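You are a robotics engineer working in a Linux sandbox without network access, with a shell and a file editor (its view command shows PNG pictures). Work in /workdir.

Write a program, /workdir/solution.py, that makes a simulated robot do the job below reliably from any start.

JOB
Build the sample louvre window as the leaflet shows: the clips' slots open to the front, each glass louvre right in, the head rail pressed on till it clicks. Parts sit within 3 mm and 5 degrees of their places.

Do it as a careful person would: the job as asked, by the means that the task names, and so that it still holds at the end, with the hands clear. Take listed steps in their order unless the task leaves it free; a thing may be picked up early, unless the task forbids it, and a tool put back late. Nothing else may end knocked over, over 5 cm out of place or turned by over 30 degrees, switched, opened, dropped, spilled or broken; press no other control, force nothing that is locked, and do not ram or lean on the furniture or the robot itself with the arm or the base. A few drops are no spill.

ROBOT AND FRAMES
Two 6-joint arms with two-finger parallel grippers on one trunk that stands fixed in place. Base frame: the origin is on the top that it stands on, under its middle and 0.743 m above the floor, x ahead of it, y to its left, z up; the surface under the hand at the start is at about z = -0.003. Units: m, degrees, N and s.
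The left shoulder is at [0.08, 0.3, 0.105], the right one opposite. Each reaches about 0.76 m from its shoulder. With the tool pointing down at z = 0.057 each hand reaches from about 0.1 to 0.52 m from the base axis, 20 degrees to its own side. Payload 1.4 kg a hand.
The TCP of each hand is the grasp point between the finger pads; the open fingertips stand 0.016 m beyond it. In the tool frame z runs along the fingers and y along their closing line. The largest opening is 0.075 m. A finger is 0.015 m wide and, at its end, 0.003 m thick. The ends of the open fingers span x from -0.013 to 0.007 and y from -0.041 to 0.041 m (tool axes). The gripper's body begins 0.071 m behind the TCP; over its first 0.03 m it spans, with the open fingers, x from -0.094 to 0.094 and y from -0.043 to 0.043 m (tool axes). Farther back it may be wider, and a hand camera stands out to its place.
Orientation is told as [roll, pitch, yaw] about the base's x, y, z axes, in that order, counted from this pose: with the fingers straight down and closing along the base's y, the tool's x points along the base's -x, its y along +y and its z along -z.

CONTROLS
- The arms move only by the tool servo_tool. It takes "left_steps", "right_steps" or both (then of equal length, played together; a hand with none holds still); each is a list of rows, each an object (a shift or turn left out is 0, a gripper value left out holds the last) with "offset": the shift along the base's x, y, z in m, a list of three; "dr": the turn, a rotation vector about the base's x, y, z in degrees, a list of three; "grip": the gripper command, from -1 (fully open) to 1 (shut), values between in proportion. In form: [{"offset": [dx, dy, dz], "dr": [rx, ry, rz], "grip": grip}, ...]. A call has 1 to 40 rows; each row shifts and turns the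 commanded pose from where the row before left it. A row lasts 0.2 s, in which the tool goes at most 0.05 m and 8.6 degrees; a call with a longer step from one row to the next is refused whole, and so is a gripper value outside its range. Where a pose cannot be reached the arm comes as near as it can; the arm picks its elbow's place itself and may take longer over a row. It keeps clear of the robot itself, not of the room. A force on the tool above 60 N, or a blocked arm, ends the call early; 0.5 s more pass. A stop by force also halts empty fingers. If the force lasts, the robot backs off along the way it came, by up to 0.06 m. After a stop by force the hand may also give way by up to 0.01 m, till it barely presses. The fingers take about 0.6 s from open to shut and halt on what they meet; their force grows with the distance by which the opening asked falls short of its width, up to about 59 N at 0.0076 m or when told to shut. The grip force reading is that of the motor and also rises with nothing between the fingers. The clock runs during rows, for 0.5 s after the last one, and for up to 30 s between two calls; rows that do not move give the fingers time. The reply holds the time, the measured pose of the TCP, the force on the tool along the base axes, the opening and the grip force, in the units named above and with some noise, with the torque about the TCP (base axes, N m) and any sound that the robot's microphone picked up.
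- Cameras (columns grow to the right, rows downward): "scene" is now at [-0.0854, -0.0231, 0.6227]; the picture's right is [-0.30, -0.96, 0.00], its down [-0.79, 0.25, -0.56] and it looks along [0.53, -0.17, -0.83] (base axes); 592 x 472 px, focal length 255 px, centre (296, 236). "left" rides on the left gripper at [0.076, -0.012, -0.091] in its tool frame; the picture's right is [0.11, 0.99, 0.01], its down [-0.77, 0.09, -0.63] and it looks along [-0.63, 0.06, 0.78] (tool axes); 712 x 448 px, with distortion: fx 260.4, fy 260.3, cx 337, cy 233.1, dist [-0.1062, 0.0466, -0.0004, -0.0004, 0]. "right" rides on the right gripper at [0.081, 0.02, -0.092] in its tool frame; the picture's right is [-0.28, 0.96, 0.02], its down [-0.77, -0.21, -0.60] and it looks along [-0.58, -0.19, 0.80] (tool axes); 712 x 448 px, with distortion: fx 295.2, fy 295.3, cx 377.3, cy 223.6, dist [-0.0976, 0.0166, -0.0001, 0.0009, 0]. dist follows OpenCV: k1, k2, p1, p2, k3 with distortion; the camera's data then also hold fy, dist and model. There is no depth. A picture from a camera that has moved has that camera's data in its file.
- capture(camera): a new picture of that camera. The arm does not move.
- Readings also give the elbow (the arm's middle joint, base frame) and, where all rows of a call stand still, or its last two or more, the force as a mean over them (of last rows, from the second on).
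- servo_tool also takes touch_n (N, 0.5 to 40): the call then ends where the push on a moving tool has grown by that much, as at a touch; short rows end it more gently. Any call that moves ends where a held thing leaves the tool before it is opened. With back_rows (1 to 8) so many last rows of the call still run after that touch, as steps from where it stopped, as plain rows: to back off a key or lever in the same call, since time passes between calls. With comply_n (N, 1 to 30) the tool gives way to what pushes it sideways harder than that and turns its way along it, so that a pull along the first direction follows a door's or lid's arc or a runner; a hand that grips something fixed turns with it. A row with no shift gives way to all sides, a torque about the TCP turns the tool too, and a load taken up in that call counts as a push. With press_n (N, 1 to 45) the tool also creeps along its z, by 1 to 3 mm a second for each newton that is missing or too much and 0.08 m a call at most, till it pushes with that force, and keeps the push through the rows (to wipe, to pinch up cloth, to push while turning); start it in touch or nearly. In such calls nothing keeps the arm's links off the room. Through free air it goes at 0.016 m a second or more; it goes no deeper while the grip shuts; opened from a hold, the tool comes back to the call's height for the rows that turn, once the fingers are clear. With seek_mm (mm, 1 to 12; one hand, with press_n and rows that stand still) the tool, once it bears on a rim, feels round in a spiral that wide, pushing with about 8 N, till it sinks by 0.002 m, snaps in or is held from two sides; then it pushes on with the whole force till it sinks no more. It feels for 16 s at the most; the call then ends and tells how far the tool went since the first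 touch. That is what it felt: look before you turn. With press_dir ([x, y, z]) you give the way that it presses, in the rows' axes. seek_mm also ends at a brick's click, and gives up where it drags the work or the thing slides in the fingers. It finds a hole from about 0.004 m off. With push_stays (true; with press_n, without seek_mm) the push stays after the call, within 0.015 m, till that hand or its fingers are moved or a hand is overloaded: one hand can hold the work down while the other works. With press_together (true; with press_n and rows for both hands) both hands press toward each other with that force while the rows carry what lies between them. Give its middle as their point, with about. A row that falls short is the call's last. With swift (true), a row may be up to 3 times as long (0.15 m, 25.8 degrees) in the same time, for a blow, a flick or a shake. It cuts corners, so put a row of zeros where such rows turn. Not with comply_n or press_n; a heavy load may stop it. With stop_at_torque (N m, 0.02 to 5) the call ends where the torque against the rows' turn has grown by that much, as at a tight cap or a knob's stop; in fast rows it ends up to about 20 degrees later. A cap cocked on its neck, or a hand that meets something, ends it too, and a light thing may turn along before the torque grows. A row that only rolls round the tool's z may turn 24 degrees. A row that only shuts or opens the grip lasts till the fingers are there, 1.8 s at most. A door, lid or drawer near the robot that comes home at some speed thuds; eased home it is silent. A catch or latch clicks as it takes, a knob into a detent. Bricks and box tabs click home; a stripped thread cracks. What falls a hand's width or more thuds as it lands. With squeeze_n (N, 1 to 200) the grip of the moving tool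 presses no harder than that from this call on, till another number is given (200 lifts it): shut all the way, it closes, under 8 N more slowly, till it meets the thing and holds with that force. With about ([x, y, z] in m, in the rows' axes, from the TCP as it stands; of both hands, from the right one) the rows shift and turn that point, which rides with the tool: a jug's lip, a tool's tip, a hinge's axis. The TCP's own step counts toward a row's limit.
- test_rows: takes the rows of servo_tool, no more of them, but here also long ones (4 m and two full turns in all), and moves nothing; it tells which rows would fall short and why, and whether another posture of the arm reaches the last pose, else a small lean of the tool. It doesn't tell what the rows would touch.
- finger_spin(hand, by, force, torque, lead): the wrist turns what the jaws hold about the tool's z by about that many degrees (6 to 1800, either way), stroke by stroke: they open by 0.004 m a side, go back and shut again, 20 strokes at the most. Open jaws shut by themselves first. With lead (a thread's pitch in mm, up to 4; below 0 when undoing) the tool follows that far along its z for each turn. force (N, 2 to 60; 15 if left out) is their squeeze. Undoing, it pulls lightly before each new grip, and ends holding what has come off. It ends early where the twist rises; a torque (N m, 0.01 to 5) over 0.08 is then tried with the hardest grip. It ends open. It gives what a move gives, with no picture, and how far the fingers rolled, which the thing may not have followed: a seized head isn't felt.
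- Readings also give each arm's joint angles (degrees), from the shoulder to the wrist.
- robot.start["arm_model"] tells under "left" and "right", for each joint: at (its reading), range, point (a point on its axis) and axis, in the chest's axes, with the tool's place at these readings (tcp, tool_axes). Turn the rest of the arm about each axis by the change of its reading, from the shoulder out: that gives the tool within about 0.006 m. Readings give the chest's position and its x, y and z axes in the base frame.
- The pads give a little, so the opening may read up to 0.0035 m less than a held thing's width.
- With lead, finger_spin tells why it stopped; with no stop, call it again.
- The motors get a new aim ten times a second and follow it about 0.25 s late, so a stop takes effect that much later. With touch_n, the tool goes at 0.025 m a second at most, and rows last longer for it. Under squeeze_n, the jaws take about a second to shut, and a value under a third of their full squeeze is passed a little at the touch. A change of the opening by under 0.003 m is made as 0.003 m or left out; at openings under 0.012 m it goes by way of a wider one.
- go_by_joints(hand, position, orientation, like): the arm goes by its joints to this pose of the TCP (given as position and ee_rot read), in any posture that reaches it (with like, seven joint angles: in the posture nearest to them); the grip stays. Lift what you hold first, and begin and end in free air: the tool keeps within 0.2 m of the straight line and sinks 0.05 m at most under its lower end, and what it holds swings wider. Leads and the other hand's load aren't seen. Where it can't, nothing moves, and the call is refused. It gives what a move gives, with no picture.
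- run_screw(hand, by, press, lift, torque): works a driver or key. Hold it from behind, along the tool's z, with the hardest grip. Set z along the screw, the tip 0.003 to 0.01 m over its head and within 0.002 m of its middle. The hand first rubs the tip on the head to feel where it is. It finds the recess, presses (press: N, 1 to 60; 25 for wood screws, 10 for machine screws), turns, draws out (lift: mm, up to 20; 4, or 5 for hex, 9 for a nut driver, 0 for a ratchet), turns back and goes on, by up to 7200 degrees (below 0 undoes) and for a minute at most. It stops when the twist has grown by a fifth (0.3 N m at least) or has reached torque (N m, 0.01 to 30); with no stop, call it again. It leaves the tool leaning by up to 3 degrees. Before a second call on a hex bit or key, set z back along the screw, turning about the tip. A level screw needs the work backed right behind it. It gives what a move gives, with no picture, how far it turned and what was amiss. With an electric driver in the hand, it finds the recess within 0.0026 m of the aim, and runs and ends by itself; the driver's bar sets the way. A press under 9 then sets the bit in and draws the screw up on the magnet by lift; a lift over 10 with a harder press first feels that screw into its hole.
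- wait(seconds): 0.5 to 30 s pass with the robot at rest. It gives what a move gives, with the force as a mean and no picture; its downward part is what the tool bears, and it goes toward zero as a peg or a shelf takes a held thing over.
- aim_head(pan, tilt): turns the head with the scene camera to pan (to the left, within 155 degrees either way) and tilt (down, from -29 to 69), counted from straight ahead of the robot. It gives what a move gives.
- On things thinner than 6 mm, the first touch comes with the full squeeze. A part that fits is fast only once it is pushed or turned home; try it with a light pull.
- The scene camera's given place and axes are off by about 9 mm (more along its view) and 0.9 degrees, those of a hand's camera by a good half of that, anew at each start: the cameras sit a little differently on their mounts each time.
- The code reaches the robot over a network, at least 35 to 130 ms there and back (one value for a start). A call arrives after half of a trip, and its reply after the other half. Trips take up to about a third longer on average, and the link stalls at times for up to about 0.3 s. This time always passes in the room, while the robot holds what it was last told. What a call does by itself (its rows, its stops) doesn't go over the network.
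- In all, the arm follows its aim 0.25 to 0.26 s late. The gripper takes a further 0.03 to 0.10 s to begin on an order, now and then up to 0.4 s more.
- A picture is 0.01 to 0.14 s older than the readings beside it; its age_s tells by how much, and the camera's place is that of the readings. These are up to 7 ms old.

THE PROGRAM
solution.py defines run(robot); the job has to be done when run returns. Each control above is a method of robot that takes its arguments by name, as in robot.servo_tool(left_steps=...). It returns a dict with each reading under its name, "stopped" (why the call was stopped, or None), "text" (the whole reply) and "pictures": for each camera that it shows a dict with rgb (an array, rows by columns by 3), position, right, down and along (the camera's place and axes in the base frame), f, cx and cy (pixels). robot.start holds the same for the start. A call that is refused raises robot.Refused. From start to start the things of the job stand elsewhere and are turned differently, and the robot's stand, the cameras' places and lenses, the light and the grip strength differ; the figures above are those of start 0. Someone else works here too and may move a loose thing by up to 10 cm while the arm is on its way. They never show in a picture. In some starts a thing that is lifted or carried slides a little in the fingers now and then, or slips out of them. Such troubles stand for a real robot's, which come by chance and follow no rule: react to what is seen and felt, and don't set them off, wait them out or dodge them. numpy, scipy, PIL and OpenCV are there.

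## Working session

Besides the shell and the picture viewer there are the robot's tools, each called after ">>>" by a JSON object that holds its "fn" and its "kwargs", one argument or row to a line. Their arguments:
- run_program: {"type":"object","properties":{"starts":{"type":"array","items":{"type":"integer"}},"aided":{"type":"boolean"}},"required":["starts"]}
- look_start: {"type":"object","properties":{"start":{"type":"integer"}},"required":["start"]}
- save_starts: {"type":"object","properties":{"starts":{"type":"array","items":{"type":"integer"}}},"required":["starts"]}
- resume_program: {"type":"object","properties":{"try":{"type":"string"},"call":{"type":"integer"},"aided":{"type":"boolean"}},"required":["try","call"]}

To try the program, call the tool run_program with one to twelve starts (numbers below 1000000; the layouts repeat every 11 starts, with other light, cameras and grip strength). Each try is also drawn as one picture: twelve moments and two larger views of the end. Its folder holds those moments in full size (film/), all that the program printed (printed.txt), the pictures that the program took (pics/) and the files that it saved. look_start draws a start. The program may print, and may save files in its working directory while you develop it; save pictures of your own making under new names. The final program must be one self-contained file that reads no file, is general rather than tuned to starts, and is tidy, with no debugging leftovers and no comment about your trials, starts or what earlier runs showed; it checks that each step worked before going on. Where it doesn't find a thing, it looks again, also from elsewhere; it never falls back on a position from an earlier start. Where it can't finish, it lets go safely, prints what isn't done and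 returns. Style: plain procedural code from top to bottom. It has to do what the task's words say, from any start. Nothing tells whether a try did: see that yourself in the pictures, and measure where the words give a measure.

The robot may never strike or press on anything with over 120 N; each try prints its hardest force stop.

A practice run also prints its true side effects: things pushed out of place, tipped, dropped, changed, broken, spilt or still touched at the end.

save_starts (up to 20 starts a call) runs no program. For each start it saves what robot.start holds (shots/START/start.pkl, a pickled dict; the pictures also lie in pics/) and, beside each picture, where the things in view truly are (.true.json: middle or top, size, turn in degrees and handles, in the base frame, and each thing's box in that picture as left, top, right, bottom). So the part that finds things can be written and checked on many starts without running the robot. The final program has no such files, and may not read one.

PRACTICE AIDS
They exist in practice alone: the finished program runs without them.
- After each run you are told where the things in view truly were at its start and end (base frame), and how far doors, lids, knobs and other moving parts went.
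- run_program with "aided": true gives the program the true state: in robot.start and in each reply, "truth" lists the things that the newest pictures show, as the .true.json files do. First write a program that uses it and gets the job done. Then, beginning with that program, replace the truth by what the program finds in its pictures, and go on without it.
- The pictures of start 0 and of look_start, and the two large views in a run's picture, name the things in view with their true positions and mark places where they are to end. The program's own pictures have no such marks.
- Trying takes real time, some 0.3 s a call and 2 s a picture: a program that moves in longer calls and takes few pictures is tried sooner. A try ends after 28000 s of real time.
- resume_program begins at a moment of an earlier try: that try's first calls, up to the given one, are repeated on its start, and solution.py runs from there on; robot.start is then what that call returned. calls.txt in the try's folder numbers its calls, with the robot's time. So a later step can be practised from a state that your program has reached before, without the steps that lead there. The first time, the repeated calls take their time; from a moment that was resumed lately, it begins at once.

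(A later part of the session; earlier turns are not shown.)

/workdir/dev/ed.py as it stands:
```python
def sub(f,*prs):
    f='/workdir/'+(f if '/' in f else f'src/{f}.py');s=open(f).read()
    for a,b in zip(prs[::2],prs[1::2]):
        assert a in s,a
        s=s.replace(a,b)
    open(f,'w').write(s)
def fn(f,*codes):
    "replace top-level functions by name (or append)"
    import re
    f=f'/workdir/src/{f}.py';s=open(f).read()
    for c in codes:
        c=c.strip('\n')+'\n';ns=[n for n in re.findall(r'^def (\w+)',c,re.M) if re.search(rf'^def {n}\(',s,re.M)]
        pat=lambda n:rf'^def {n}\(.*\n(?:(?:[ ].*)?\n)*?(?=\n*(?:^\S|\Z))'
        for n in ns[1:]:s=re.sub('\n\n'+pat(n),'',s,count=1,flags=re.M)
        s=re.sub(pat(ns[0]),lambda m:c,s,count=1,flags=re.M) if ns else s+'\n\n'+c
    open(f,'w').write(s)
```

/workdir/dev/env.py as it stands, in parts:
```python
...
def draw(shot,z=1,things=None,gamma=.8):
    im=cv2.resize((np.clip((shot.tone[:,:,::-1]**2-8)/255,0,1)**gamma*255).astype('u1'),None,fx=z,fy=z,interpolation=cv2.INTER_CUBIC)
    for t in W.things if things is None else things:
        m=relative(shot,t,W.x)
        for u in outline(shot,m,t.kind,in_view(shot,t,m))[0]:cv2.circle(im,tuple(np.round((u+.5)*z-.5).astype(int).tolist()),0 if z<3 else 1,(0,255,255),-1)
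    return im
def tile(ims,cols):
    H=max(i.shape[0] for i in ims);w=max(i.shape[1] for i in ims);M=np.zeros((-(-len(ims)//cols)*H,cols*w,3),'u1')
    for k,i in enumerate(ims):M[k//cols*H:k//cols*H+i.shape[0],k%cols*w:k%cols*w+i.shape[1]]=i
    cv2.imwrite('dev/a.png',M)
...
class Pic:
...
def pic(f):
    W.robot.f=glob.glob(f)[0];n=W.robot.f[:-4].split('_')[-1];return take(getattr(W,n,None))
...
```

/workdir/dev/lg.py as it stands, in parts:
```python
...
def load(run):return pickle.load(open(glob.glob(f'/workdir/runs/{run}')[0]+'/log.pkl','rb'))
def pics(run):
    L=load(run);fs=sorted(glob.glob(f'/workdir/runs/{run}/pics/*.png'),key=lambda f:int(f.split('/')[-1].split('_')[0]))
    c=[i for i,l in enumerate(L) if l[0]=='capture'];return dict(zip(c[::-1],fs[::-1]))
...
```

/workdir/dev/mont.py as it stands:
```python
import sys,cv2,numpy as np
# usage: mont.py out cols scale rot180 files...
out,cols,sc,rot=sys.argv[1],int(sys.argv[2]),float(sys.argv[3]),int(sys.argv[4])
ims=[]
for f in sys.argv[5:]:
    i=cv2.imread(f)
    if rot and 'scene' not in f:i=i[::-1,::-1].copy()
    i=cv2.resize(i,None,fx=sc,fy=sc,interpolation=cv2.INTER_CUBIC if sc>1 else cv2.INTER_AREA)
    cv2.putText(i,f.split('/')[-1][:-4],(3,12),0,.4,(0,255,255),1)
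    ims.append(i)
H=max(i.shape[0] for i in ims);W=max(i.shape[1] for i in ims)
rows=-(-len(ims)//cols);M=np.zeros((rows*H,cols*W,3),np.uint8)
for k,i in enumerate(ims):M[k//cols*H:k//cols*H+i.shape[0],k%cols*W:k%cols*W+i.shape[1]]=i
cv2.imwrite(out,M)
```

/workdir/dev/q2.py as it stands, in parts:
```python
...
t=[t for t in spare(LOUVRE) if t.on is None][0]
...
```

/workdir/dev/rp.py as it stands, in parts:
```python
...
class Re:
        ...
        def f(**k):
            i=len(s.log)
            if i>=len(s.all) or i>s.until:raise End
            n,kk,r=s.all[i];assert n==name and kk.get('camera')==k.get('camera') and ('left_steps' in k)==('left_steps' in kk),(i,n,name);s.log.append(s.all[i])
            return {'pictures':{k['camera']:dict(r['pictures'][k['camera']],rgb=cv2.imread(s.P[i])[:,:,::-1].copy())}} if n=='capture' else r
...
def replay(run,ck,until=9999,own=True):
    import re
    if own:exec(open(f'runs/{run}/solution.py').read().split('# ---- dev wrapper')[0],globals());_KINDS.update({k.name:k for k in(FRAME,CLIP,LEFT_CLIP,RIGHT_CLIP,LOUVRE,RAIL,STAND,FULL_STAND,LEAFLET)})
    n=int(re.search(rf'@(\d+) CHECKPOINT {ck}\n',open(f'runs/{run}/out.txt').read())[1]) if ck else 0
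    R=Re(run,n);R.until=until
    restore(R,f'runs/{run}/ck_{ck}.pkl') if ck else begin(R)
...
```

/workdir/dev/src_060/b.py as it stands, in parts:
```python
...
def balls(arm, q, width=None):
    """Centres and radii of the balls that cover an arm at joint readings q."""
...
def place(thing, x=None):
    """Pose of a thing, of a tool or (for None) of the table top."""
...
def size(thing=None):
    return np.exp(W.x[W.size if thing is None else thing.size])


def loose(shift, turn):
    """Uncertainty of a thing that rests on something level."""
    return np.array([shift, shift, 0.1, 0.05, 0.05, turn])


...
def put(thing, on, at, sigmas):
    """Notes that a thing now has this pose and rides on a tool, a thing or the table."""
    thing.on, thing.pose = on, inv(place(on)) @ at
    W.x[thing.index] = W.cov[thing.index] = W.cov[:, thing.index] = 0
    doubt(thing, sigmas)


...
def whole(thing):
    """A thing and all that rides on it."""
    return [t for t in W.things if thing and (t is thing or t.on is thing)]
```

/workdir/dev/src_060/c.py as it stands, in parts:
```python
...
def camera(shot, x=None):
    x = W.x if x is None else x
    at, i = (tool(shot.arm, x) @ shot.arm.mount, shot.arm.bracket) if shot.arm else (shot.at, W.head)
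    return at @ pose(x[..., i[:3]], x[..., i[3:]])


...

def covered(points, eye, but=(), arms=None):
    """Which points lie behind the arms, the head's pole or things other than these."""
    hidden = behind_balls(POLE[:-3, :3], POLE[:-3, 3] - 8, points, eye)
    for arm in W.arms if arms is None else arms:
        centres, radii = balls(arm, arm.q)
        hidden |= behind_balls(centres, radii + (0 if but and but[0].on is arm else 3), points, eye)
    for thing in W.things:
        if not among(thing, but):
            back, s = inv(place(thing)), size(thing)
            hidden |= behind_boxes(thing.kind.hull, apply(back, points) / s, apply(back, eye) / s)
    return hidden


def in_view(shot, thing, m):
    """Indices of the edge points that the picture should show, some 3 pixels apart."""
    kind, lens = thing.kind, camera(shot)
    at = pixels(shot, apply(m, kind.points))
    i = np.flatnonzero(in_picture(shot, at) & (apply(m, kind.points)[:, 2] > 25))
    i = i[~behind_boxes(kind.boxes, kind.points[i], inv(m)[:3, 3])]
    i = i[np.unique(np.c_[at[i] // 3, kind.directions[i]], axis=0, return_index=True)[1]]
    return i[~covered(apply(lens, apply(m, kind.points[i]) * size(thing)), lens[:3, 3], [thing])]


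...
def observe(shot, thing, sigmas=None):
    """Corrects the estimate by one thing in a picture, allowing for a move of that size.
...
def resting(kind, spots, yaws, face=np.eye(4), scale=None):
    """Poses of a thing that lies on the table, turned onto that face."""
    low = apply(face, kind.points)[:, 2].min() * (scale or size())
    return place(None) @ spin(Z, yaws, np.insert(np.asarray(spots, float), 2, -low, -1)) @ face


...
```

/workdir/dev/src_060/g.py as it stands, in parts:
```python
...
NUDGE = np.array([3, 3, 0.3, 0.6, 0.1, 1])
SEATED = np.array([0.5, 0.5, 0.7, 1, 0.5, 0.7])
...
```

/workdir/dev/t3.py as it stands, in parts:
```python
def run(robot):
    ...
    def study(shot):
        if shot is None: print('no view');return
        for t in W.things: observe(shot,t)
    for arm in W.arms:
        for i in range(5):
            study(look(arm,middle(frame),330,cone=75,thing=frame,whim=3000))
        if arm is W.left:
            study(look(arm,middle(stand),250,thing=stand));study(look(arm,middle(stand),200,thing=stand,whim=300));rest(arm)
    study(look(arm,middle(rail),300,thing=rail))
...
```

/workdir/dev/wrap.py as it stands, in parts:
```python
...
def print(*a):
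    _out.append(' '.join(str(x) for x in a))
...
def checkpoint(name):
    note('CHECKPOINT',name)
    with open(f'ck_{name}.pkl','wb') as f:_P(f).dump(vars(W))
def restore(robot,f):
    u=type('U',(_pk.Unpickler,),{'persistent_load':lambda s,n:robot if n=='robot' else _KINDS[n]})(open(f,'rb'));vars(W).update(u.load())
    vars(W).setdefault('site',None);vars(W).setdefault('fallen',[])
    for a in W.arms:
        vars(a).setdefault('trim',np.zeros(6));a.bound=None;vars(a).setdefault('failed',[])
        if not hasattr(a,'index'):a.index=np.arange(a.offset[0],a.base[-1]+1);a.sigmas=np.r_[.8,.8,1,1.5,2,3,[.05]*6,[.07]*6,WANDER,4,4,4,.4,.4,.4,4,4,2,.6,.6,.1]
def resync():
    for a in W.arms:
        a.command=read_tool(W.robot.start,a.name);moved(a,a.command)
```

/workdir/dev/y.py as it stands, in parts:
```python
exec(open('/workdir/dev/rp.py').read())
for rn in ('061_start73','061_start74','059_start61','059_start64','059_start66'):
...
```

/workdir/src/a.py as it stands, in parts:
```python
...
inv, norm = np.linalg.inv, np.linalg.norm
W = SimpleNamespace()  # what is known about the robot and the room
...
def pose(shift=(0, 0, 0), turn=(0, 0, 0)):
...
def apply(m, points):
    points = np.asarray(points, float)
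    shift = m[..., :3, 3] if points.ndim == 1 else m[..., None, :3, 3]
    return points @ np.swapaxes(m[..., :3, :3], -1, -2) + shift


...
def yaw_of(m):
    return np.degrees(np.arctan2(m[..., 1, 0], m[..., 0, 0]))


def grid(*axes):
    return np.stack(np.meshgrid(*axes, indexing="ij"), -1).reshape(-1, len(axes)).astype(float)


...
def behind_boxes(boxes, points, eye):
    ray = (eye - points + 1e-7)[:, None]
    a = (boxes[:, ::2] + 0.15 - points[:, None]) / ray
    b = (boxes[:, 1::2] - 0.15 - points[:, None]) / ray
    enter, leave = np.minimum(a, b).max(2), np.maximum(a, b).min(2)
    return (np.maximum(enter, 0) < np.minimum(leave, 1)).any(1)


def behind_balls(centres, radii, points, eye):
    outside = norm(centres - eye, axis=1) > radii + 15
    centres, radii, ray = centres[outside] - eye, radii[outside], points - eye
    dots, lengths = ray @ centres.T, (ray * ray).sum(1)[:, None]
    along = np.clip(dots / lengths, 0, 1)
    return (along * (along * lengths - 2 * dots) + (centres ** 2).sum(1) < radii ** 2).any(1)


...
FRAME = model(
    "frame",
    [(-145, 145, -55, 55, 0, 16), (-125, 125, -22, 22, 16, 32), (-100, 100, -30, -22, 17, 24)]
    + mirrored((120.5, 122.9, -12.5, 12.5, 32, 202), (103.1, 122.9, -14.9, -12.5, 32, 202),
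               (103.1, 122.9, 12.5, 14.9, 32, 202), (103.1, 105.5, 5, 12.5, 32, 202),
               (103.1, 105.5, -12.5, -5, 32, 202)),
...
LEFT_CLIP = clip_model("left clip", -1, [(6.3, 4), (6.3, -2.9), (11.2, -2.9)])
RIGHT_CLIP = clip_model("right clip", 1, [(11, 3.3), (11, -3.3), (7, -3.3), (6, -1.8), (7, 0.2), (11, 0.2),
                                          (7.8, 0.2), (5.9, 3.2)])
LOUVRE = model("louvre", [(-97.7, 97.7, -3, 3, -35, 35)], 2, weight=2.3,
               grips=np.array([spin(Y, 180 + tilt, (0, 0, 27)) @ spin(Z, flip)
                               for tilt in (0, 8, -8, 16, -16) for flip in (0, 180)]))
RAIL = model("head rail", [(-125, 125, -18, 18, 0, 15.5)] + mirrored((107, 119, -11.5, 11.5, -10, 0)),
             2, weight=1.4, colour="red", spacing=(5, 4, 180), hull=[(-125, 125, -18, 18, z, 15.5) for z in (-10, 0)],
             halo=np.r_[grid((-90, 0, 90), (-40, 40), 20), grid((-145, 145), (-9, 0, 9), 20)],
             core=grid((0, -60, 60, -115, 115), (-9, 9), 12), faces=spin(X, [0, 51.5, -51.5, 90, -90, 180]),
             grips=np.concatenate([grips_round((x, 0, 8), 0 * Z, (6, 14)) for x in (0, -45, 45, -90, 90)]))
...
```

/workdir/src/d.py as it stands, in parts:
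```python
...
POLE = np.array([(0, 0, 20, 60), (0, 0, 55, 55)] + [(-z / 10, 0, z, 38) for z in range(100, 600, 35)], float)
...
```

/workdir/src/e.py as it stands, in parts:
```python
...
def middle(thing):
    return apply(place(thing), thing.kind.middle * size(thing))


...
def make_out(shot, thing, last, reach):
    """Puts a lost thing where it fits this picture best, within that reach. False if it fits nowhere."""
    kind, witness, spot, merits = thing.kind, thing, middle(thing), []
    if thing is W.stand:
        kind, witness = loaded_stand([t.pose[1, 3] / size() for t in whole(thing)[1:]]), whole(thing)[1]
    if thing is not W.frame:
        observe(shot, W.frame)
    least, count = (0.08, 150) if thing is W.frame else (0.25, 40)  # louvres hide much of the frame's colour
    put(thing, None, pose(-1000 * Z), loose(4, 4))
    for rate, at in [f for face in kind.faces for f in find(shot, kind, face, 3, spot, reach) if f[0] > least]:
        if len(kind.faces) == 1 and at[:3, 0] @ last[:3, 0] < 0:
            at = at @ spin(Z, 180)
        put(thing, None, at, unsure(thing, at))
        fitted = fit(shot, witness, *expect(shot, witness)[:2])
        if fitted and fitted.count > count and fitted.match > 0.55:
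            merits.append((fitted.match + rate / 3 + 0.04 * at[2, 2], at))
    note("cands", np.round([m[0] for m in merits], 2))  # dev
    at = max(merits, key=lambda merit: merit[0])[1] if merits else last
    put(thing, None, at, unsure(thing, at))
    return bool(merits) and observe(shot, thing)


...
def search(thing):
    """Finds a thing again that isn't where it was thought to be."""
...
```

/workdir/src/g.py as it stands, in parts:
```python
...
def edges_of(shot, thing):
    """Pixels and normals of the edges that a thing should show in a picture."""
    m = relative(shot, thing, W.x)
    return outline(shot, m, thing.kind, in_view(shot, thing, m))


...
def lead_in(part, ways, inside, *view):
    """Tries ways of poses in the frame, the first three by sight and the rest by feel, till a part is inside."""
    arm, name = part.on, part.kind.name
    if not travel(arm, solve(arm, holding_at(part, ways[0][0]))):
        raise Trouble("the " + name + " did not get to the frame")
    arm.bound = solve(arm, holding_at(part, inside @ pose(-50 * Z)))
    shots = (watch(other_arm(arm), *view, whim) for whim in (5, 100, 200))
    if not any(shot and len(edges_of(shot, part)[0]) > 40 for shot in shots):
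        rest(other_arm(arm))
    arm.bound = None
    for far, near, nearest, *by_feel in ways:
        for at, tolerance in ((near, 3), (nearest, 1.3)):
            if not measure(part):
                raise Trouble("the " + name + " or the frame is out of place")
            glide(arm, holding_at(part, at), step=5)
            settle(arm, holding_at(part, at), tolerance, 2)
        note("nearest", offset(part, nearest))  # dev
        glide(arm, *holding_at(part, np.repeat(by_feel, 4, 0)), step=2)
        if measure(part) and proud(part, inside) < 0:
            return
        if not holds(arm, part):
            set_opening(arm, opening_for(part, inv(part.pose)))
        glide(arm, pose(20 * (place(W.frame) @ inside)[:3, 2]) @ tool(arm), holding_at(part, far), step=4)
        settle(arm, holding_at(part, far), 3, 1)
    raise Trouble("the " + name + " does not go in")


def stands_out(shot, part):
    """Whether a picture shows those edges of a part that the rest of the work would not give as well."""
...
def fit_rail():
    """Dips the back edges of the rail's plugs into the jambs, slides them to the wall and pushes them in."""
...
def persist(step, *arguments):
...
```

```bash
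cd /workdir && cat dev/wrap.py | head -90; cat dev/t5.py; cat dev/mk.sh; sed -n 520,530p runs/060_start74/calls.txt; grep -c . runs/061_start73/calls.txt; sed -n 626,630p runs/061_start73/calls.txt
```

```text
# ---- dev wrapper
import sys as _sys, pickle as _pk, time as _tm, traceback as _tb
np.set_printoptions(precision=2,suppress=True,linewidth=170)
class _Log:
    def __init__(s,r):
        s.r=r;s.start=r.start;s.Refused=r.Refused;s.log=[('start',{},s.slim(r.start))]
    def slim(s,r):
        r=dict(r)
        if r.get('pictures'):r['pictures']={k:{a:b for a,b in v.items() if a!='rgb'} for k,v in r['pictures'].items()}
        return r
    def __getattr__(s,n):
        def f(**k):
            r=getattr(s.r,n)(**k);s.log.append((n,k,s.slim(r)))
            x=[str(r[a])[:150] if a in('stopped','heard') else a for a in r if r[a] is not None and (a in('stopped','heard') or len(a)>24 and 'allow a turn' not in a)]
            if x:print('  !!',len(s.log)-1,x)
            return r
        return f
_run=run
_out=[]
def print(*a):
    _out.append(' '.join(str(x) for x in a))
def run(robot):
    if 'fake' in type(robot).__dict__:return _run(robot)
    L=_Log(robot);t=_tm.process_time();t1=_tm.time()
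    try:_run(L)
    except Exception:print(_tb.format_exc())
    finally:
        print('cpu',round(_tm.process_time()-t),'real',round(_tm.time()-t1),'calls',len(L.log))
        open('out.txt','w').write('\n'.join(_out)+'\n');_pk.dump(L.log,open('log.pkl','wb'))
def trace(shot,t,f,su):
    print('   #%d %s %s%d m%.2f n%d s%.0f'%(len(W.robot.log)-1,shot.arm.name[0] if shot.arm else 's',t.kind.name[:7],t.number,f.match,f.count,su))
def note(*a):print('  @%d'%(len(W.robot.log)-1),*a)
_KINDS={k.name:k for k in(FRAME,CLIP,LEFT_CLIP,RIGHT_CLIP,LOUVRE,RAIL,STAND,FULL_STAND,LEAFLET)}
class _P(_pk.Pickler):
    def persistent_id(s,o):return 'robot' if o is W.robot else o.name if isinstance(o,SimpleNamespace) and hasattr(o,'boxes') else None
def checkpoint(name):
    note('CHECKPOINT',name)
    with open(f'ck_{name}.pkl','wb') as f:_P(f).dump(vars(W))
def restore(robot,f):
    u=type('U',(_pk.Unpickler,),{'persistent_load':lambda s,n:robot if n=='robot' else _KINDS[n]})(open(f,'rb'));vars(W).update(u.load())
    vars(W).setdefault('site',None);vars(W).setdefault('fallen',[])
    for a in W.arms:
        vars(a).setdefault('trim',np.zeros(6));a.bound=None;vars(a).setdefault('failed',[])
        if not hasattr(a,'index'):a.index=np.arange(a.offset[0],a.base[-1]+1);a.sigmas=np.r_[.8,.8,1,1.5,2,3,[.05]*6,[.07]*6,WANDER,4,4,4,.4,.4,.4,4,4,2,.6,.6,.1]
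def resync():
    for a in W.arms:
        a.command=read_tool(W.robot.start,a.name);moved(a,a.command)


def run(robot):
    restore(robot,'/workdir/runs/037_start58/ck_R1.pkl')
    resync()
    arm=W.left;t=take_louvre()
    glide(arm,pose((-8,-14,10))@tool(arm)@spin(X,-40),step=10)
    set_opening(arm,40)
    put(t,None,resting(LOUVRE,tool(W.left)[:2,3],130),loose(4,4));W.fallen.append(t)
    recover()
    checkpoint('found')
    persist(fit_louvre,1)
cat src/*.py "$@" dev/wrap.py > solution.py
520 940.9 s capture
521 941.1 s capture
522 946.2 s servo_tool
523 946.3 s capture
524 952.2 s servo_tool
525 952.3 s capture
526 967.5 s servo_tool
527 973.2 s servo_tool
528 973.3 s capture
529 973.6 s capture
530 973.8 s capture
710
626 1131.3 s servo_tool
627 1131.3 s capture
628 1135.6 s servo_tool
629 1136.9 s servo_tool
630 1139.7 s servo_tool
```

```bash
cd /workdir && cat > dev/t5.py <<'E'


def run(robot):
    restore(robot,'/workdir/runs/061_start74/ck_G3.pkl')
    resync();W.right.width=0
    put(W.frame,None,resting(FRAME,(381,-142),yaw_of(place(W.frame))-3),loose(3,2))
    put(W.rail,None,resting(RAIL,(600,-220),115),loose(9,9))
    search(W.rail)
    checkpoint('found')
    persist(fit_rail)
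    persist(press_rail_home)
E
sh dev/mk.sh dev/t5.py
```

```text
(no output)
```

>>> {"fn": "resume_program", "kwargs": {
  "try": "060_start74",
  "call": 527
}}

```text
start 74: the program ran to its end; ended at 1257 s after 165 calls; force stops 0; side effects: none; picture: runs/062_start74/film.png
truly, at the start (base frame, m): louvre frame middle [0.423, -0.032, 0.093], turned -107.0 degrees; left blade clip middle [0.493, -0.299, 0.016], turned 116.0 degrees; right blade clip middle [0.112, -0.078, 0.016], turned 112.0 degrees; glass louvre middle [0.257, 0.225, 0.038], turned 126.0 degrees; left blade clip middle [0.336, 0.094, 0.016], turned -19.0 degrees; right blade clip middle [0.575, -0.398, 0.016], turned -39.0 degrees; glass louvre middle [0.228, 0.204, 0.038], turned 126.0 degrees; left blade clip middle [0.129, 0.109, 0.016], turned -28.0 degrees; right blade clip middle [0.176, -0.123, 0.016], turned -159.0 degrees; glass louvre middle [0.198, 0.183, 0.038], turned 126.0 degrees; left blade clip middle [0.612, -0.275, 0.016], turned 152.0 degrees; right blade clip middle [0.523, -0.243, 0.016], turned -29.0 degrees; glass louvre middle [0.169, 0.162, 0.038], turned 126.0 degrees; head rail middle [0.712, -0.199, 0.009], turned 121.0 degrees; blade stand middle [0.213, 0.194, 0.009], turned 126.0 degrees; leaflet middle [0.449, -0.53, 0.122], turned 142.0 degrees
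truly, at the end (base frame, m): louvre frame middle [0.384, -0.14, 0.093], turned -154.0 degrees; left blade clip middle [0.472, -0.097, 0.122], turned -154.0 degrees; right blade clip middle [0.296, -0.183, 0.084], turned -154.0 degrees; glass louvre middle [0.379, -0.127, 0.052], turned -154.0 degrees; left blade clip middle [0.472, -0.097, 0.16], turned -154.0 degrees; right blade clip middle [0.296, -0.183, 0.16], turned -155.0 degrees; glass louvre middle [0.379, -0.127, 0.089], turned -154.0 degrees; left blade clip middle [0.472, -0.097, 0.084], turned -154.0 degrees; right blade clip middle [0.296, -0.183, 0.046], turned -154.0 degrees; glass louvre middle [0.379, -0.127, 0.127], turned -154.0 degrees; left blade clip middle [0.472, -0.097, 0.046], turned -154.0 degrees; right blade clip middle [0.296, -0.183, 0.122], turned -154.0 degrees; glass louvre middle [0.379, -0.127, 0.165], turned -154.0 degrees; head rail middle [0.384, -0.14, 0.192], turned 26.0 degrees; blade stand middle [0.213, 0.194, 0.009], turned 126.0 degrees; leaflet middle [0.449, -0.53, 0.122], turned 142.0 degrees
```

```bash
cd /workdir && grep -v "#" runs/062_start74/out.txt | cut -c1-170; grep "head ra" runs/062_start74/out.txt | grep '#' | sed 's/head ra[0-9]*//' | tr '\n' ';' | sed 's/  */ /g'
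```

```text
  @0 search head rail [ 600.   -220.     10.27]
  @1 cands []
  @2 cands [0.77]
  @4 cands [0.93 0.85]
  @4 found [ 555.62 -218.35   11.16] [12.87 14.16 98.73]
  @4 CHECKPOINT found
  @4 rake head rail False [ 555.62 -218.35   11.16] 9 [-89.73 -18.16  42.3 ] [  2.85  54.75  43.02  60.8   88.06 -36.19]
  @6 off right [-0.13 -2.27  4.56 -2.75 -0.39 -0.24] [ 0.03 -1.07  0.98 -0.96 -0.03 -0.26]
  @13 search head rail [ 488.71 -192.05   11.92]
  @14 cands []
  @15 cands [0.86 0.7 ]
  @17 cands [0.66]
  @19 cands [1.09 1.09 1.09 0.68 0.82 0.76 0.9 ]
  @21 cands [0.97 0.77]
  @21 found [ 500.97 -191.83   13.32] [-7.45 -3.13 57.12]
  @21 shift head rail 92 right [ 500.97 -191.83   13.32] [ 560. -300.] 0.0
  @26 picked head rail 36.0 [-1.28  1.18 -0.5   0.07  0.45  0.  ]
  @28 grip [ 0.27  0.73  3.15 -0.22  0.26  0.51]
  @41 picked head rail 33.2 [ 0.38 -0.38  0.12 -0.01 -0.18 -0.05]
  @43 grip [-0.69  0.13  0.05  0.16 -0.35 -0.17]
  @53 nearest [-1.03 -0.09 -0.52  0.04  0.03 -0.02]
  @64 nearest [-0.41  0.31  0.95 -0.18 -0.07  0.03]
  @74 nearest [-0.44 -0.66  0.57  0.06 -0.02 -0.04]
  @77 proud head rail [ 0.45 -0.84 -0.18  0.51  0.54 -0.26]
  @84 nearest [ 0.22 -0.91  0.24  0.09 -0.06 -0.21]
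Trying again: the head rail does not go in
  @91 search frame [ 381.2  -143.24   94.11]
  @92 cands []
  @93 cands []
  @96 cands [0.93]
  @98 cands []
  @100 cands [0.71]
  @102 cands []
  @104 cands [0.77]
  @106 cands [0.77 0.66]
  @106 found [ 381.16 -144.21   94.16] [   0.      0.   -155.34]
  @120 picked head rail 33.2 [-1.2   0.81  0.41  0.16  0.17 -0.01]
  @122 grip [ 1.18  0.17 -1.12  0.18  0.26  0.03]
  @131 nearest [ 0.77 -0.52 -0.02  0.09 -0.3  -0.09]
  @134 proud head rail [ 0.46 -1.6  -4.09 -0.22  1.06  0.1 ]
  @137 pressed 12 [-1.2  0.7 11.6] [-1.63 -1.38 -4.61 -0.73  0.88  0.28]
  @142 seated head rail [-0.11 -0.82  0.64 -0.78 -0.13  0.37]
  @142 own 229 0.74
  !! 158 ['snap']
  @158 pressed 44 [-1.8 -0.8 36.6] [-2.22 -0.2  -9.44 -0.59  2.1   0.22]
  @164 seated head rail [-0.26 -0.61  1.12 -0.73 -0.21 -0.05]
  @164 own 181 0.81
cpu 48 real 451 calls 166
 #2 r m0.93 n224 s13; #4 r m0.90 n270 s12; #7 r m0.87 n407 s6; #15 r m0.65 n188 s4; #17 r m0.37 n293 s6; #19 r m0.92 n118 s4; #21 r m0.68 n250 s3; #24 r m0.57 n160 s5; #28 r m0.44 n182 s4; #30 r m0.38 n175 s21; #35 r m0.81 n157 s12; #38 r m0.92 n124 s12; #43 r m0.94 n116 s0; #47 r m0.80 n117 s0; #48 l m0.61 n235 s15; #50 r m0.75 n116 s0; #51 l m0.66 n269 s2; #55 r m0.84 n116 s12; #56 l m0.78 n199 s3; #59 r m0.72 n116 s0; #60 l m0.58 n241 s4; #62 r m0.74 n114 s0; #63 l m0.66 n261 s2; #66 r m0.69 n113 s1; #67 l m0.73 n182 s2; #69 r m0.69 n111 s1; #70 l m0.58 n243 s4; #72 r m0.75 n111 s1; #73 l m0.66 n267 s5; #76 r m0.82 n117 s1; #77 l m0.71 n191 s1; #79 r m0.69 n110 s0; #80 l m0.61 n232 s2; #82 r m0.75 n110 s1; #83 l m0.67 n262 s2; #86 r m0.82 n114 s24; #87 l m0.81 n190 s2; #91 r m0.73 n113 s0; #109 r m0.92 n113 s0; #114 r m0.94 n127 s4; #118 r m0.93 n134 s5; #122 r m0.94 n113 s0; #126 r m0.79 n110 s0; #127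 l m0.74 n186 s17; #129 r m0.81 n111 s1; #130 l m0.68 n224 s1; #133 r m0.82 n116 s2; #134 l m0.70 n266 s5; #142 l m0.72 n277 s5; #145 r m0.85 n136 s5; #164 l m0.77 n225 s5;
```

```bash
cd /workdir && awk '/@43 grip/,/Trying/' runs/062_start74/out.txt | tr '\n' ';' | sed 's/  */ /g'; python - <<'E'
import sys; sys.path.insert(0,'/workdir/dev'); import lg,os
P=lg.pics('062_start74'); L=lg.load('062_start74')
os.system('python dev/mont.py dev/a.png 3 0.8 1 '+' '.join(P[i] for i in (51,56,67,50,55,66)))
print()
for i in range(44,90):
    n,k,r=L[i]
    if n=='servo_tool':
        a='left' if 'left_steps' in k else 'right'
        print(i,a,len(k[a+'_steps']),r[a+'_width'],r[a+'_force'],r.get('heard'),r['stopped'])
E
```

```text
 @43 grip [-0.69 0.13 0.05 0.16 -0.35 -0.17]; #47 r head ra92 m0.80 n117 s0; #48 l frame80 m0.69 n126 s1; #48 l head ra92 m0.61 n235 s15; #50 r head ra92 m0.75 n116 s0; #51 l frame80 m0.60 n94 s1; #51 l head ra92 m0.66 n269 s2; @53 nearest [-1.03 -0.09 -0.52 0.04 0.03 -0.02]; #55 r head ra92 m0.84 n116 s12; #56 l head ra92 m0.78 n199 s3; #59 r head ra92 m0.72 n116 s0; #60 l frame80 m0.58 n96 s0; #60 l head ra92 m0.58 n241 s4; #62 r head ra92 m0.74 n114 s0; #63 l frame80 m0.58 n96 s0; #63 l head ra92 m0.66 n261 s2; @64 nearest [-0.41 0.31 0.95 -0.18 -0.07 0.03]; #66 r head ra92 m0.69 n113 s1; #67 l head ra92 m0.73 n182 s2; #69 r head ra92 m0.69 n111 s1; #70 l frame80 m0.54 n97 s1; #70 l head ra92 m0.58 n243 s4; #72 r head ra92 m0.75 n111 s1; #73 l frame80 m0.57 n96 s0; #73 l head ra92 m0.66 n267 s5; @74 nearest [-0.44 -0.66 0.57 0.06 -0.02 -0.04]; #76 r head ra92 m0.82 n117 s1; #77 l frame80 m0.80 n29 s0; #77 l head ra92 m0.71 n191 s1; @77 proud head rail [ 0.45 -0.84 -0.18 0.51 0.54 -0.26]; #79 r head ra92 m0.69 n110 s0; #80 l frame80 m0.56 n98 s1;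 #80 l head ra92 m0.61 n232 s2; #82 r head ra92 m0.75 n110 s1; #83 l frame80 m0.57 n97 s0; #83 l head ra92 m0.67 n262 s2; @84 nearest [ 0.22 -0.91 0.24 0.09 -0.06 -0.21]; #86 r head ra92 m0.82 n114 s24; #87 l head ra92 m0.81 n190 s2;Trying again: the head rail does not go in;
44 right 14 0.0332 [1.6, -0.4, 0.4] None None
45 left 15 0.0264 [-0.3, -0.5, 1.3] None None
49 right 5 0.0332 [0.8, 0.2, 1.7] None None
52 right 2 0.0332 [1.5, 1.4, 1.4] None None
53 right 2 0.0332 [-2.4, 0.2, -2.7] None None
54 right 34 0.0332 [-1.8, -1.7, 0.5] None None
57 right 9 0.0332 [-0.9, 0.1, -1.5] None None
58 right 2 0.0332 [-1.2, 1.1, -0.8] None None
61 right 4 0.0332 [2.1, 1.7, 1.6] None None
64 right 2 0.0332 [1.5, 0.6, 0.4] None None
65 right 36 0.0332 [-2.1, -2.4, -0.2] None None
68 right 9 0.0332 [0.4, 0.5, -1.5] None None
71 right 4 0.0332 [1.3, 1.7, 0.7] None None
74 right 2 0.0332 [1.2, 0.9, 1.2] None None
75 right 34 0.0332 [-3.7, -1.6, 1.7] None None
78 right 8 0.0332 [1.6, 1.8, -1.4] None None
81 right 4 0.0332 [1.5, 1.5, 0.8] None None
84 right 3 0.0332 [1.9, 0.4, 0.4] None None
85 right 35 0.0332 [-1.1, -1.3, 0.4] None None
88 right 10 0.0332 [-2.1, -1.1, -3.8] None None
89 left 3 0.0264 [0.1, 0.4, 1.4] None None
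```

View /workdir/dev/a.png

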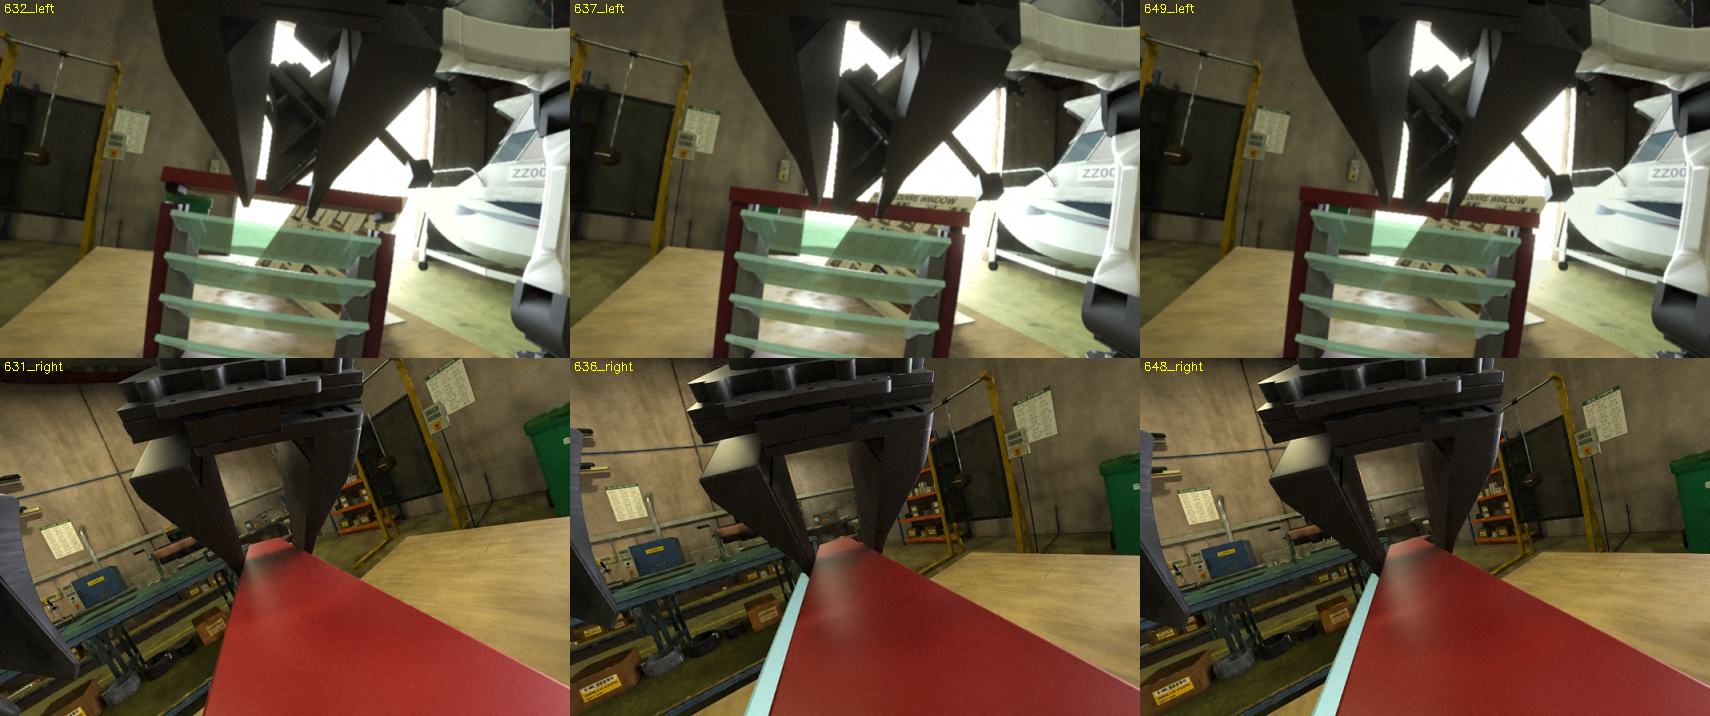

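```bash
cd /workdir && cat > dev/x.py <<'E'
exec(open('/workdir/dev/rp.py').read())
replay('062_start74','found',until=56)
_m=measure;ims=[]
_t=take
def take(a):
    s=_t(a);i=len(W.robot.log)-1
    if i in(51,56):ims.append(draw(s,1.3,[W.frame]));print(apply(inv(place(W.frame)),camera(s)[:3,3]))
    return s
note=trace=lambda *a:0
try:fit_rail()
except End:pass
tile(ims,2)
E
python dev/x.py
```

```text
[   3.67 -264.04  210.14]
[   3.88 -263.96  210.21]
```

View /workdir/dev/a.png

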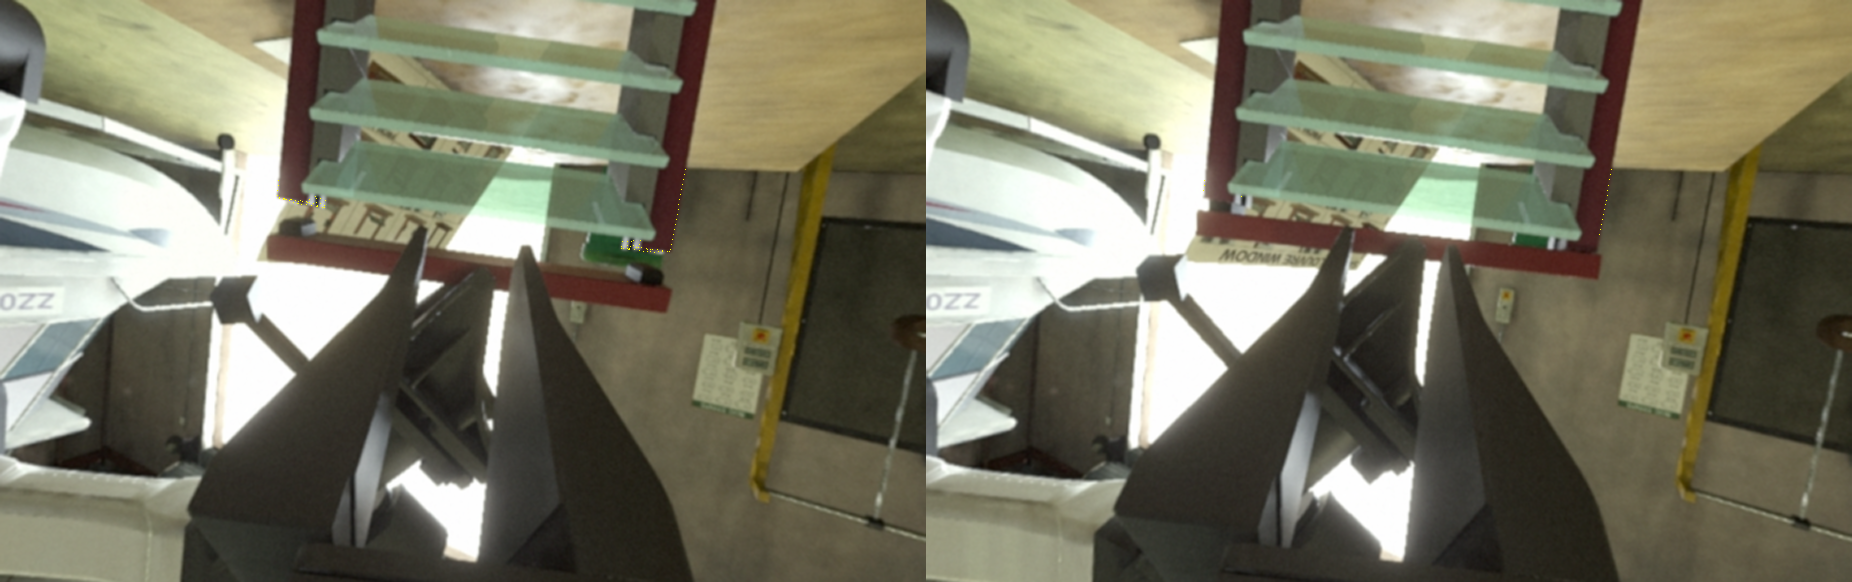

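```bash
cd /workdir && cat > dev/x.py <<'E'
exec(open('/workdir/dev/rp.py').read())
replay('062_start74','found',until=56)
_m=measure;ims=[]
_t=take
def take(a):
    s=_t(a);i=len(W.robot.log)-1
    if i==56:
        eye=camera(s)[:3,3];P=apply(place(W.frame),grid((-122.9,122.9),-14.9,range(60,200,20))*size())
        print(covered(P,eye,[W.frame])*1)
        print('pole',behind_balls(POLE[:-3, :3], POLE[:-3, 3] - 8, P, eye)*1)
        for arm in W.arms:
            c,r=balls(arm,arm.q)
            for k in range(len(r)):
                h=behind_balls(c[[k]],r[[k]]+3,P,eye)
                if h.any():print(arm.name,k,apply(inv(camera(s)),c[k]),r[k],h*1,arm.q)
    return s
note=trace=lambda *a:0
try:fit_rail()
except End:pass
E
python dev/x.py
```

```text
[1 1 1 1 1 0 0 1 1 1 1 1 1 1]
pole [0 0 0 0 0 0 0 0 0 0 0 0 0 0]
```

```bash
cd /workdir && python - <<'E'
s=open('dev/x.py').read()
s=s.replace("        for arm in W.arms:\n","""        for t in W.things:
            back,z=inv(place(t)),size(t);h=behind_boxes(t.kind.hull, apply(back, P) / z, apply(back, eye) / z)
            if h.any():print(t.kind.name,h*1,middle(t))
        for arm in W.arms:
            print(behind_balls(*balls(arm,arm.q),P,eye)*1)
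""")
open('dev/x.py','w').write(s)
E
python dev/x.py
```

```text
[1 1 1 1 1 0 0 1 1 1 1 1 1 1]
pole [0 0 0 0 0 0 0 0 0 0 0 0 0 0]
right clip [0 0 0 0 0 0 0 1 0 0 0 0 0 0] [ 291.69 -183.75   48.23]
left clip [1 0 0 0 0 0 0 0 0 0 0 0 0 0] [ 469.76 -102.45   47.78]
right clip [0 0 0 0 0 0 0 0 0 0 1 1 0 0] [ 291.64 -184.04  123.72]
left clip [0 0 0 1 1 0 0 0 0 0 0 0 0 0] [ 469.62 -102.45  123.56]
right clip [0 0 0 0 0 0 0 0 1 1 0 0 0 0] [ 291.9  -184.01   85.82]
right clip [0 0 0 0 0 0 0 0 0 0 0 0 1 1] [ 291.87 -184.2   161.39]
left clip [0 1 1 0 0 0 0 0 0 0 0 0 0 0] [ 469.4  -102.75   85.64]
[0 0 0 0 0 0 0 0 0 0 0 0 0 0]
[0 0 0 0 0 0 0 0 0 0 0 0 0 0]
```

```bash
cd /workdir && cat > dev/x.py <<'E'
exec(open('/workdir/dev/rp.py').read())
import re,os
rn=sys.argv[1];t=open(f'runs/{rn}/out.txt').read()
N=[]
def note(*a):N.append(a)
old=covered
src=open('src/c.py').read();src=src[src.index('def covered'):src.index('def in_view')]
exec(src.replace('thing.kind.hull,','thing.kind.boxes if thing.on else thing.kind.hull,'));new=covered
for ck in [a+str(l) for l in range(4) for a in 'LRG']:
  if not os.path.exists(f'runs/{rn}/ck_{ck}.pkl'):continue
  M=[]
  for covered in (old,new):
    replay(rn,ck,own=False)
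    n=int(re.findall(r'@(\d+) seated',t.split('CHECKPOINT '+ck)[0])[-1]);f=W.robot.P[n];W.robot=Pic()
    kind={'L':LEFT_CLIP,'R':RIGHT_CLIP,'G':LOUVRE}[ck[0]]
    part=real=max([x for x in whole(W.frame) if x.kind is kind],key=lambda x:x.pose[2,3])
    def trace(shot,t,f,su):M.extend((f.match,f.count))
    s=pic(f);observe(s,W.frame,NUDGE);observe(s,part,3*SEATED);stands_out(s,part);M.append(N[-1][2])
  print(rn,ck,*M)
E
ls -d runs/{040,041,059,061}_* | sed 's/runs.//' | OMP_NUM_THREADS=1 xargs -P 2 -n 1 python dev/x.py > dev/conf.txt 2>dev/err.txt; tail -3 dev/err.txt; cat > dev/z.py <<'E'
import numpy as np
np.set_printoptions(precision=2,suppress=True,linewidth=150)
R=[l.split() for l in open('/workdir/dev/conf.txt') if 'start' in l]
for k in ('G','LR'):
  for l in '0123':
    a=np.array([[float(x) for x in r[2:]] for r in R if r[1][0] in k and r[1][1]==l])
    print(k,l,a.mean(0),a.min(0)[[0,2,4,5,7,9]])
E
python dev/z.py
```

```text
G 0 [  0.66 612.67   0.89 220.72   0.84   0.66 634.17   0.89 220.89   0.84] [0.56 0.67 0.38 0.56 0.67 0.38]
G 1 [  0.65 448.71   0.78 228.     0.82   0.66 467.94   0.78 228.29   0.82] [0.54 0.64 0.28 0.53 0.64 0.28]
G 2 [  0.67 328.44   0.81 230.88   0.81   0.67 347.06   0.81 230.5    0.81] [0.53 0.53 0.42 0.55 0.53 0.41]
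G 3 [  0.66 220.86   0.72 222.5    0.76   0.66 242.93   0.72 222.71   0.76] [0.49 0.38 0.49 0.49 0.39 0.48]
LR 0 [  0.66 690.36   0.8   88.5    0.66   0.66 714.83   0.8   89.39   0.65] [0.5  0.55 0.48 0.5  0.55 0.46]
LR 1 [  0.65 644.78   0.77  80.47   0.68   0.65 686.17   0.77  81.06   0.68] [0.46 0.55 0.36 0.46 0.55 0.36]
LR 2 [  0.65 564.41   0.76  80.66   0.64   0.65 610.25   0.75  81.19   0.65] [0.51 0.51 0.32 0.52 0.52 0.35]
LR 3 [  0.65 495.43   0.78  78.47   0.65   0.65 551.37   0.79  78.17   0.64] [0.45 0.56 0.   0.5  0.55 0.  ]
```

```bash
cd /workdir && cat > dev/e1.py <<'E'
import sys;sys.path.insert(0,'dev')
from ed import *
sub('c','''            back, s = inv(place(thing)), size(thing)
            hidden |= behind_boxes(thing.kind.hull, apply''','''            back, s, boxes = inv(place(thing)), size(thing), thing.kind.boxes if thing.on else thing.kind.hull
            hidden |= behind_boxes(boxes, apply''')
sub('g','''len(edges_of(shot, part)[0]) > 40 for shot''','''len(edges_of(shot, part)[0]) > 40 and len(edges_of(shot, W.frame)[0]) > 130 for shot''')
sub('e','''    least, count = (0.08, 150) if thing is W.frame else (0.25, 40)  # louvres hide much of the frame's colour
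''','''    least, count, match = (0.08, 150, 0.5) if thing is W.frame else (0.25, 40, 0.55)  # louvres hide much of the frame
''','fitted.count > count and fitted.match > 0.55','fitted.count > count and fitted.match > match')
E
python dev/e1.py; cat > dev/t5.py <<'E'


def run(robot):
    restore(robot,'/workdir/runs/061_start73/ck_R3.pkl')
    resync()
    persist(fit_louvre,3)
    checkpoint('G3')
    W.site=pose(-15*X)@W.site
    persist(fit_rail)
    persist(press_rail_home)
E
sh dev/mk.sh dev/t5.py
```

```text
(no output)
```

>>> {"fn": "resume_program", "kwargs": {
  "try": "061_start73",
  "call": 628
}}

```text
start 73: the program ran to its end; ended at 1308 s after 105 calls; force stops 0; side effects: none; picture: runs/063_start73/film.png
truly, at the start (base frame, m): louvre frame middle [0.442, -0.13, 0.108], turned -134.0 degrees; left blade clip middle [0.526, -0.267, 0.021], turned 68.0 degrees; right blade clip middle [0.267, -0.16, 0.021], turned 174.0 degrees; glass louvre middle [0.308, 0.221, 0.046], turned 141.0 degrees; left blade clip middle [0.657, -0.392, 0.021], turned 129.0 degrees; right blade clip middle [0.548, -0.378, 0.021], turned -124.0 degrees; glass louvre middle [0.282, 0.189, 0.046], turned 141.0 degrees; left blade clip middle [0.348, -0.082, 0.021], turned -56.0 degrees; right blade clip middle [0.598, -0.311, 0.021], turned -42.0 degrees; glass louvre middle [0.256, 0.158, 0.046], turned 141.0 degrees; left blade clip middle [0.265, 0.017, 0.021], turned -48.0 degrees; right blade clip middle [0.174, -0.023, 0.021], turned 135.0 degrees; glass louvre middle [0.231, 0.126, 0.046], turned 141.0 degrees; head rail middle [0.71, -0.16, 0.013], turned 177.0 degrees; blade stand middle [0.269, 0.174, 0.014], turned 141.0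 degrees; leaflet middle [0.415, -0.509, 0.128], turned 133.0 degrees
truly, at the end (base frame, m): louvre frame middle [0.31, -0.136, 0.108], turned -145.0 degrees; left blade clip middle [0.4, -0.072, 0.184], turned -144.0 degrees; right blade clip middle [0.219, -0.201, 0.055], turned -145.0 degrees; glass louvre middle [0.301, -0.123, 0.19], turned 35.0 degrees; left blade clip middle [0.401, -0.072, 0.055], turned -145.0 degrees; right blade clip middle [0.219, -0.201, 0.141], turned -145.0 degrees; glass louvre middle [0.3, -0.124, 0.147], turned 35.0 degrees; left blade clip middle [0.4, -0.072, 0.141], turned -144.0 degrees; right blade clip middle [0.22, -0.201, 0.184], turned -145.0 degrees; glass louvre middle [0.301, -0.123, 0.104], turned 35.0 degrees; left blade clip middle [0.4, -0.072, 0.098], turned -145.0 degrees; right blade clip middle [0.22, -0.201, 0.098], turned -145.0 degrees; glass louvre middle [0.301, -0.123, 0.061], turned -145.0 degrees; head rail middle [0.31, -0.136, 0.221], turned -145.0 degrees; blade stand middle [0.269, 0.174, 0.014], turned 141.0 degrees; leaflet middle [0.415, -0.509, 0.128], turned 133.0 degrees
```

```bash
cd /workdir && cat runs/063_start73/out.txt | tr '\n' ';' | sed 's/  */ /g'
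```

```text
 #3 l louvre153 m0.89 n98 s0; @5 picked louvre 6.1000000000000005 [ 0.45 -0.4 1.54 -0.4 -0.16 0.15]; #7 l louvre153 m0.85 n94 s1; @7 grip [-0.76 0.25 -2.66 -0.05 -0.67 -0.05]; #11 l frame80 m0.59 n303 s3; #11 l louvre153 m0.77 n91 s48; #12 r frame80 m0.56 n274 s2; #12 r louvre153 m0.87 n132 s4; #14 l frame80 m0.56 n320 s3; #14 l louvre153 m0.68 n91 s0; #15 r frame80 m0.62 n184 s1; #15 r louvre153 m0.52 n171 s1; @17 nearest [ 0.2 0.11 -0.62 -0.01 0.04 0.26]; #20 l frame80 m0.59 n271 s3; #20 l louvre153 m0.66 n93 s0; #21 r frame80 m0.58 n175 s1; #21 r louvre153 m0.54 n276 s4; @21 proud louvre [-0.24 0.39 -7.94 0.03 -0.07 -0.19]; #23 l frame80 m0.57 n235 s2; #23 l louvre153 m0.65 n92 s0; #24 r frame80 m0.52 n224 s1; #24 r louvre153 m0.80 n184 s5; @24 proud louvre [-0.5 0.36 -1.52 0.11 -0.17 0.04]; @24 proud louvre [-0.5 0.36 -1.52 0.11 -0.17 0.04]; #28 r frame80 m0.60 n269 s1; #28 r louvre153 m0.90 n247 s3; @28 seated louvre [-0.3 -0.19 -0.78 -0.79 -0.14 0.12]; @28 own 72 0.83; @29 CHECKPOINT G3; @29 way [ 312.86 -129.45] -144.03466050623385 -146.00000000000003 0; @29 drag 25; #32 r frame80 m0.56 n84 s1; @34 picked frame 32.300000000000004 [ 0.24 -0.81 1.13 0.24 0.1 -0.08]; #35 r frame80 m0.53 n69 s1; @35 grip [-1.03 0.06 -2.05 -0.45 0.2 -0.33]; #37 r frame80 m0.55 n65 s0; @37 dragged True [-2.67 4.91 -1.04 0.21 -0.2 -1.46]; #41 r frame80 m0.60 n77 s0; @41 dragged [ 3.19 -4.29 -0.03 0. 0. 1.43]; @41 shift head rail 92 right [ 715.71 -156.08 16.82] [ 560. -260.] 180.0; #44 r head ra92 m0.68 n188 s7; @47 picked head rail 38.4 [-0.51 0.49 1.18 -0.13 -0.1 0.03]; #49 r head ra92 m0.62 n129 s2; @49 grip [ 0.22 0.74 0.5 -0.04 0.33 -0.13]; #51 r head ra92 m0.65 n126 s0; #56 r head ra92 m0.70 n162 s3; #59 r head ra92 m0.80 n181 s2; @61 picked head rail 38.4 [-0.75 -0.15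 0.43 -0.03 -0.02 -0.23]; #63 r head ra92 m0.84 n105 s0; @63 grip [ 0.26 0.38 -0.64 0.24 -0.15 0.07]; #67 r head ra92 m0.74 n106 s0; #68 l frame80 m0.69 n219 s0; #68 l head ra92 m0.69 n174 s76; #70 r head ra92 m0.70 n105 s24; #71 l frame80 m0.68 n226 s0; #71 l head ra92 m0.58 n207 s7; @73 nearest [ 0.42 0.5 -0.08 -0.33 0.03 0.18]; #75 r head ra92 m0.77 n107 s2; #76 l frame80 m0.74 n163 s1; #76 l head ra92 m0.64 n186 s3; @76 proud head rail [ 0.65 -0.93 -5.45 -0.11 0.87 -0.17]; @79 pressed 12 [-2.7 1.9 11.5] [-1.72 -1.88 -4.73 -0.68 0.62 -0.02]; #84 l frame80 m0.83 n146 s0; #84 l head ra92 m0.69 n211 s4; @84 seated head rail [ 0.06 -0.62 0.62 -0.98 0.17 -0.18]; @84 own 181 0.78; #87 r head ra92 m0.88 n154 s3; !! 98 ['snap']; @98 pressed 40 [-2. -1.1 33.4] [-3.35 -1.07 -8.01 -1.03 1.74 0.12]; #104 l frame80 m0.73 n171 s3; #104 l head ra92 m0.75 n161 s8; @104 seated head rail [ 0.35 -0.48 0.38 -2.15 -0.23 0.76]; @104 own 89 0.86;cpu 13 real 329 calls 106;
```

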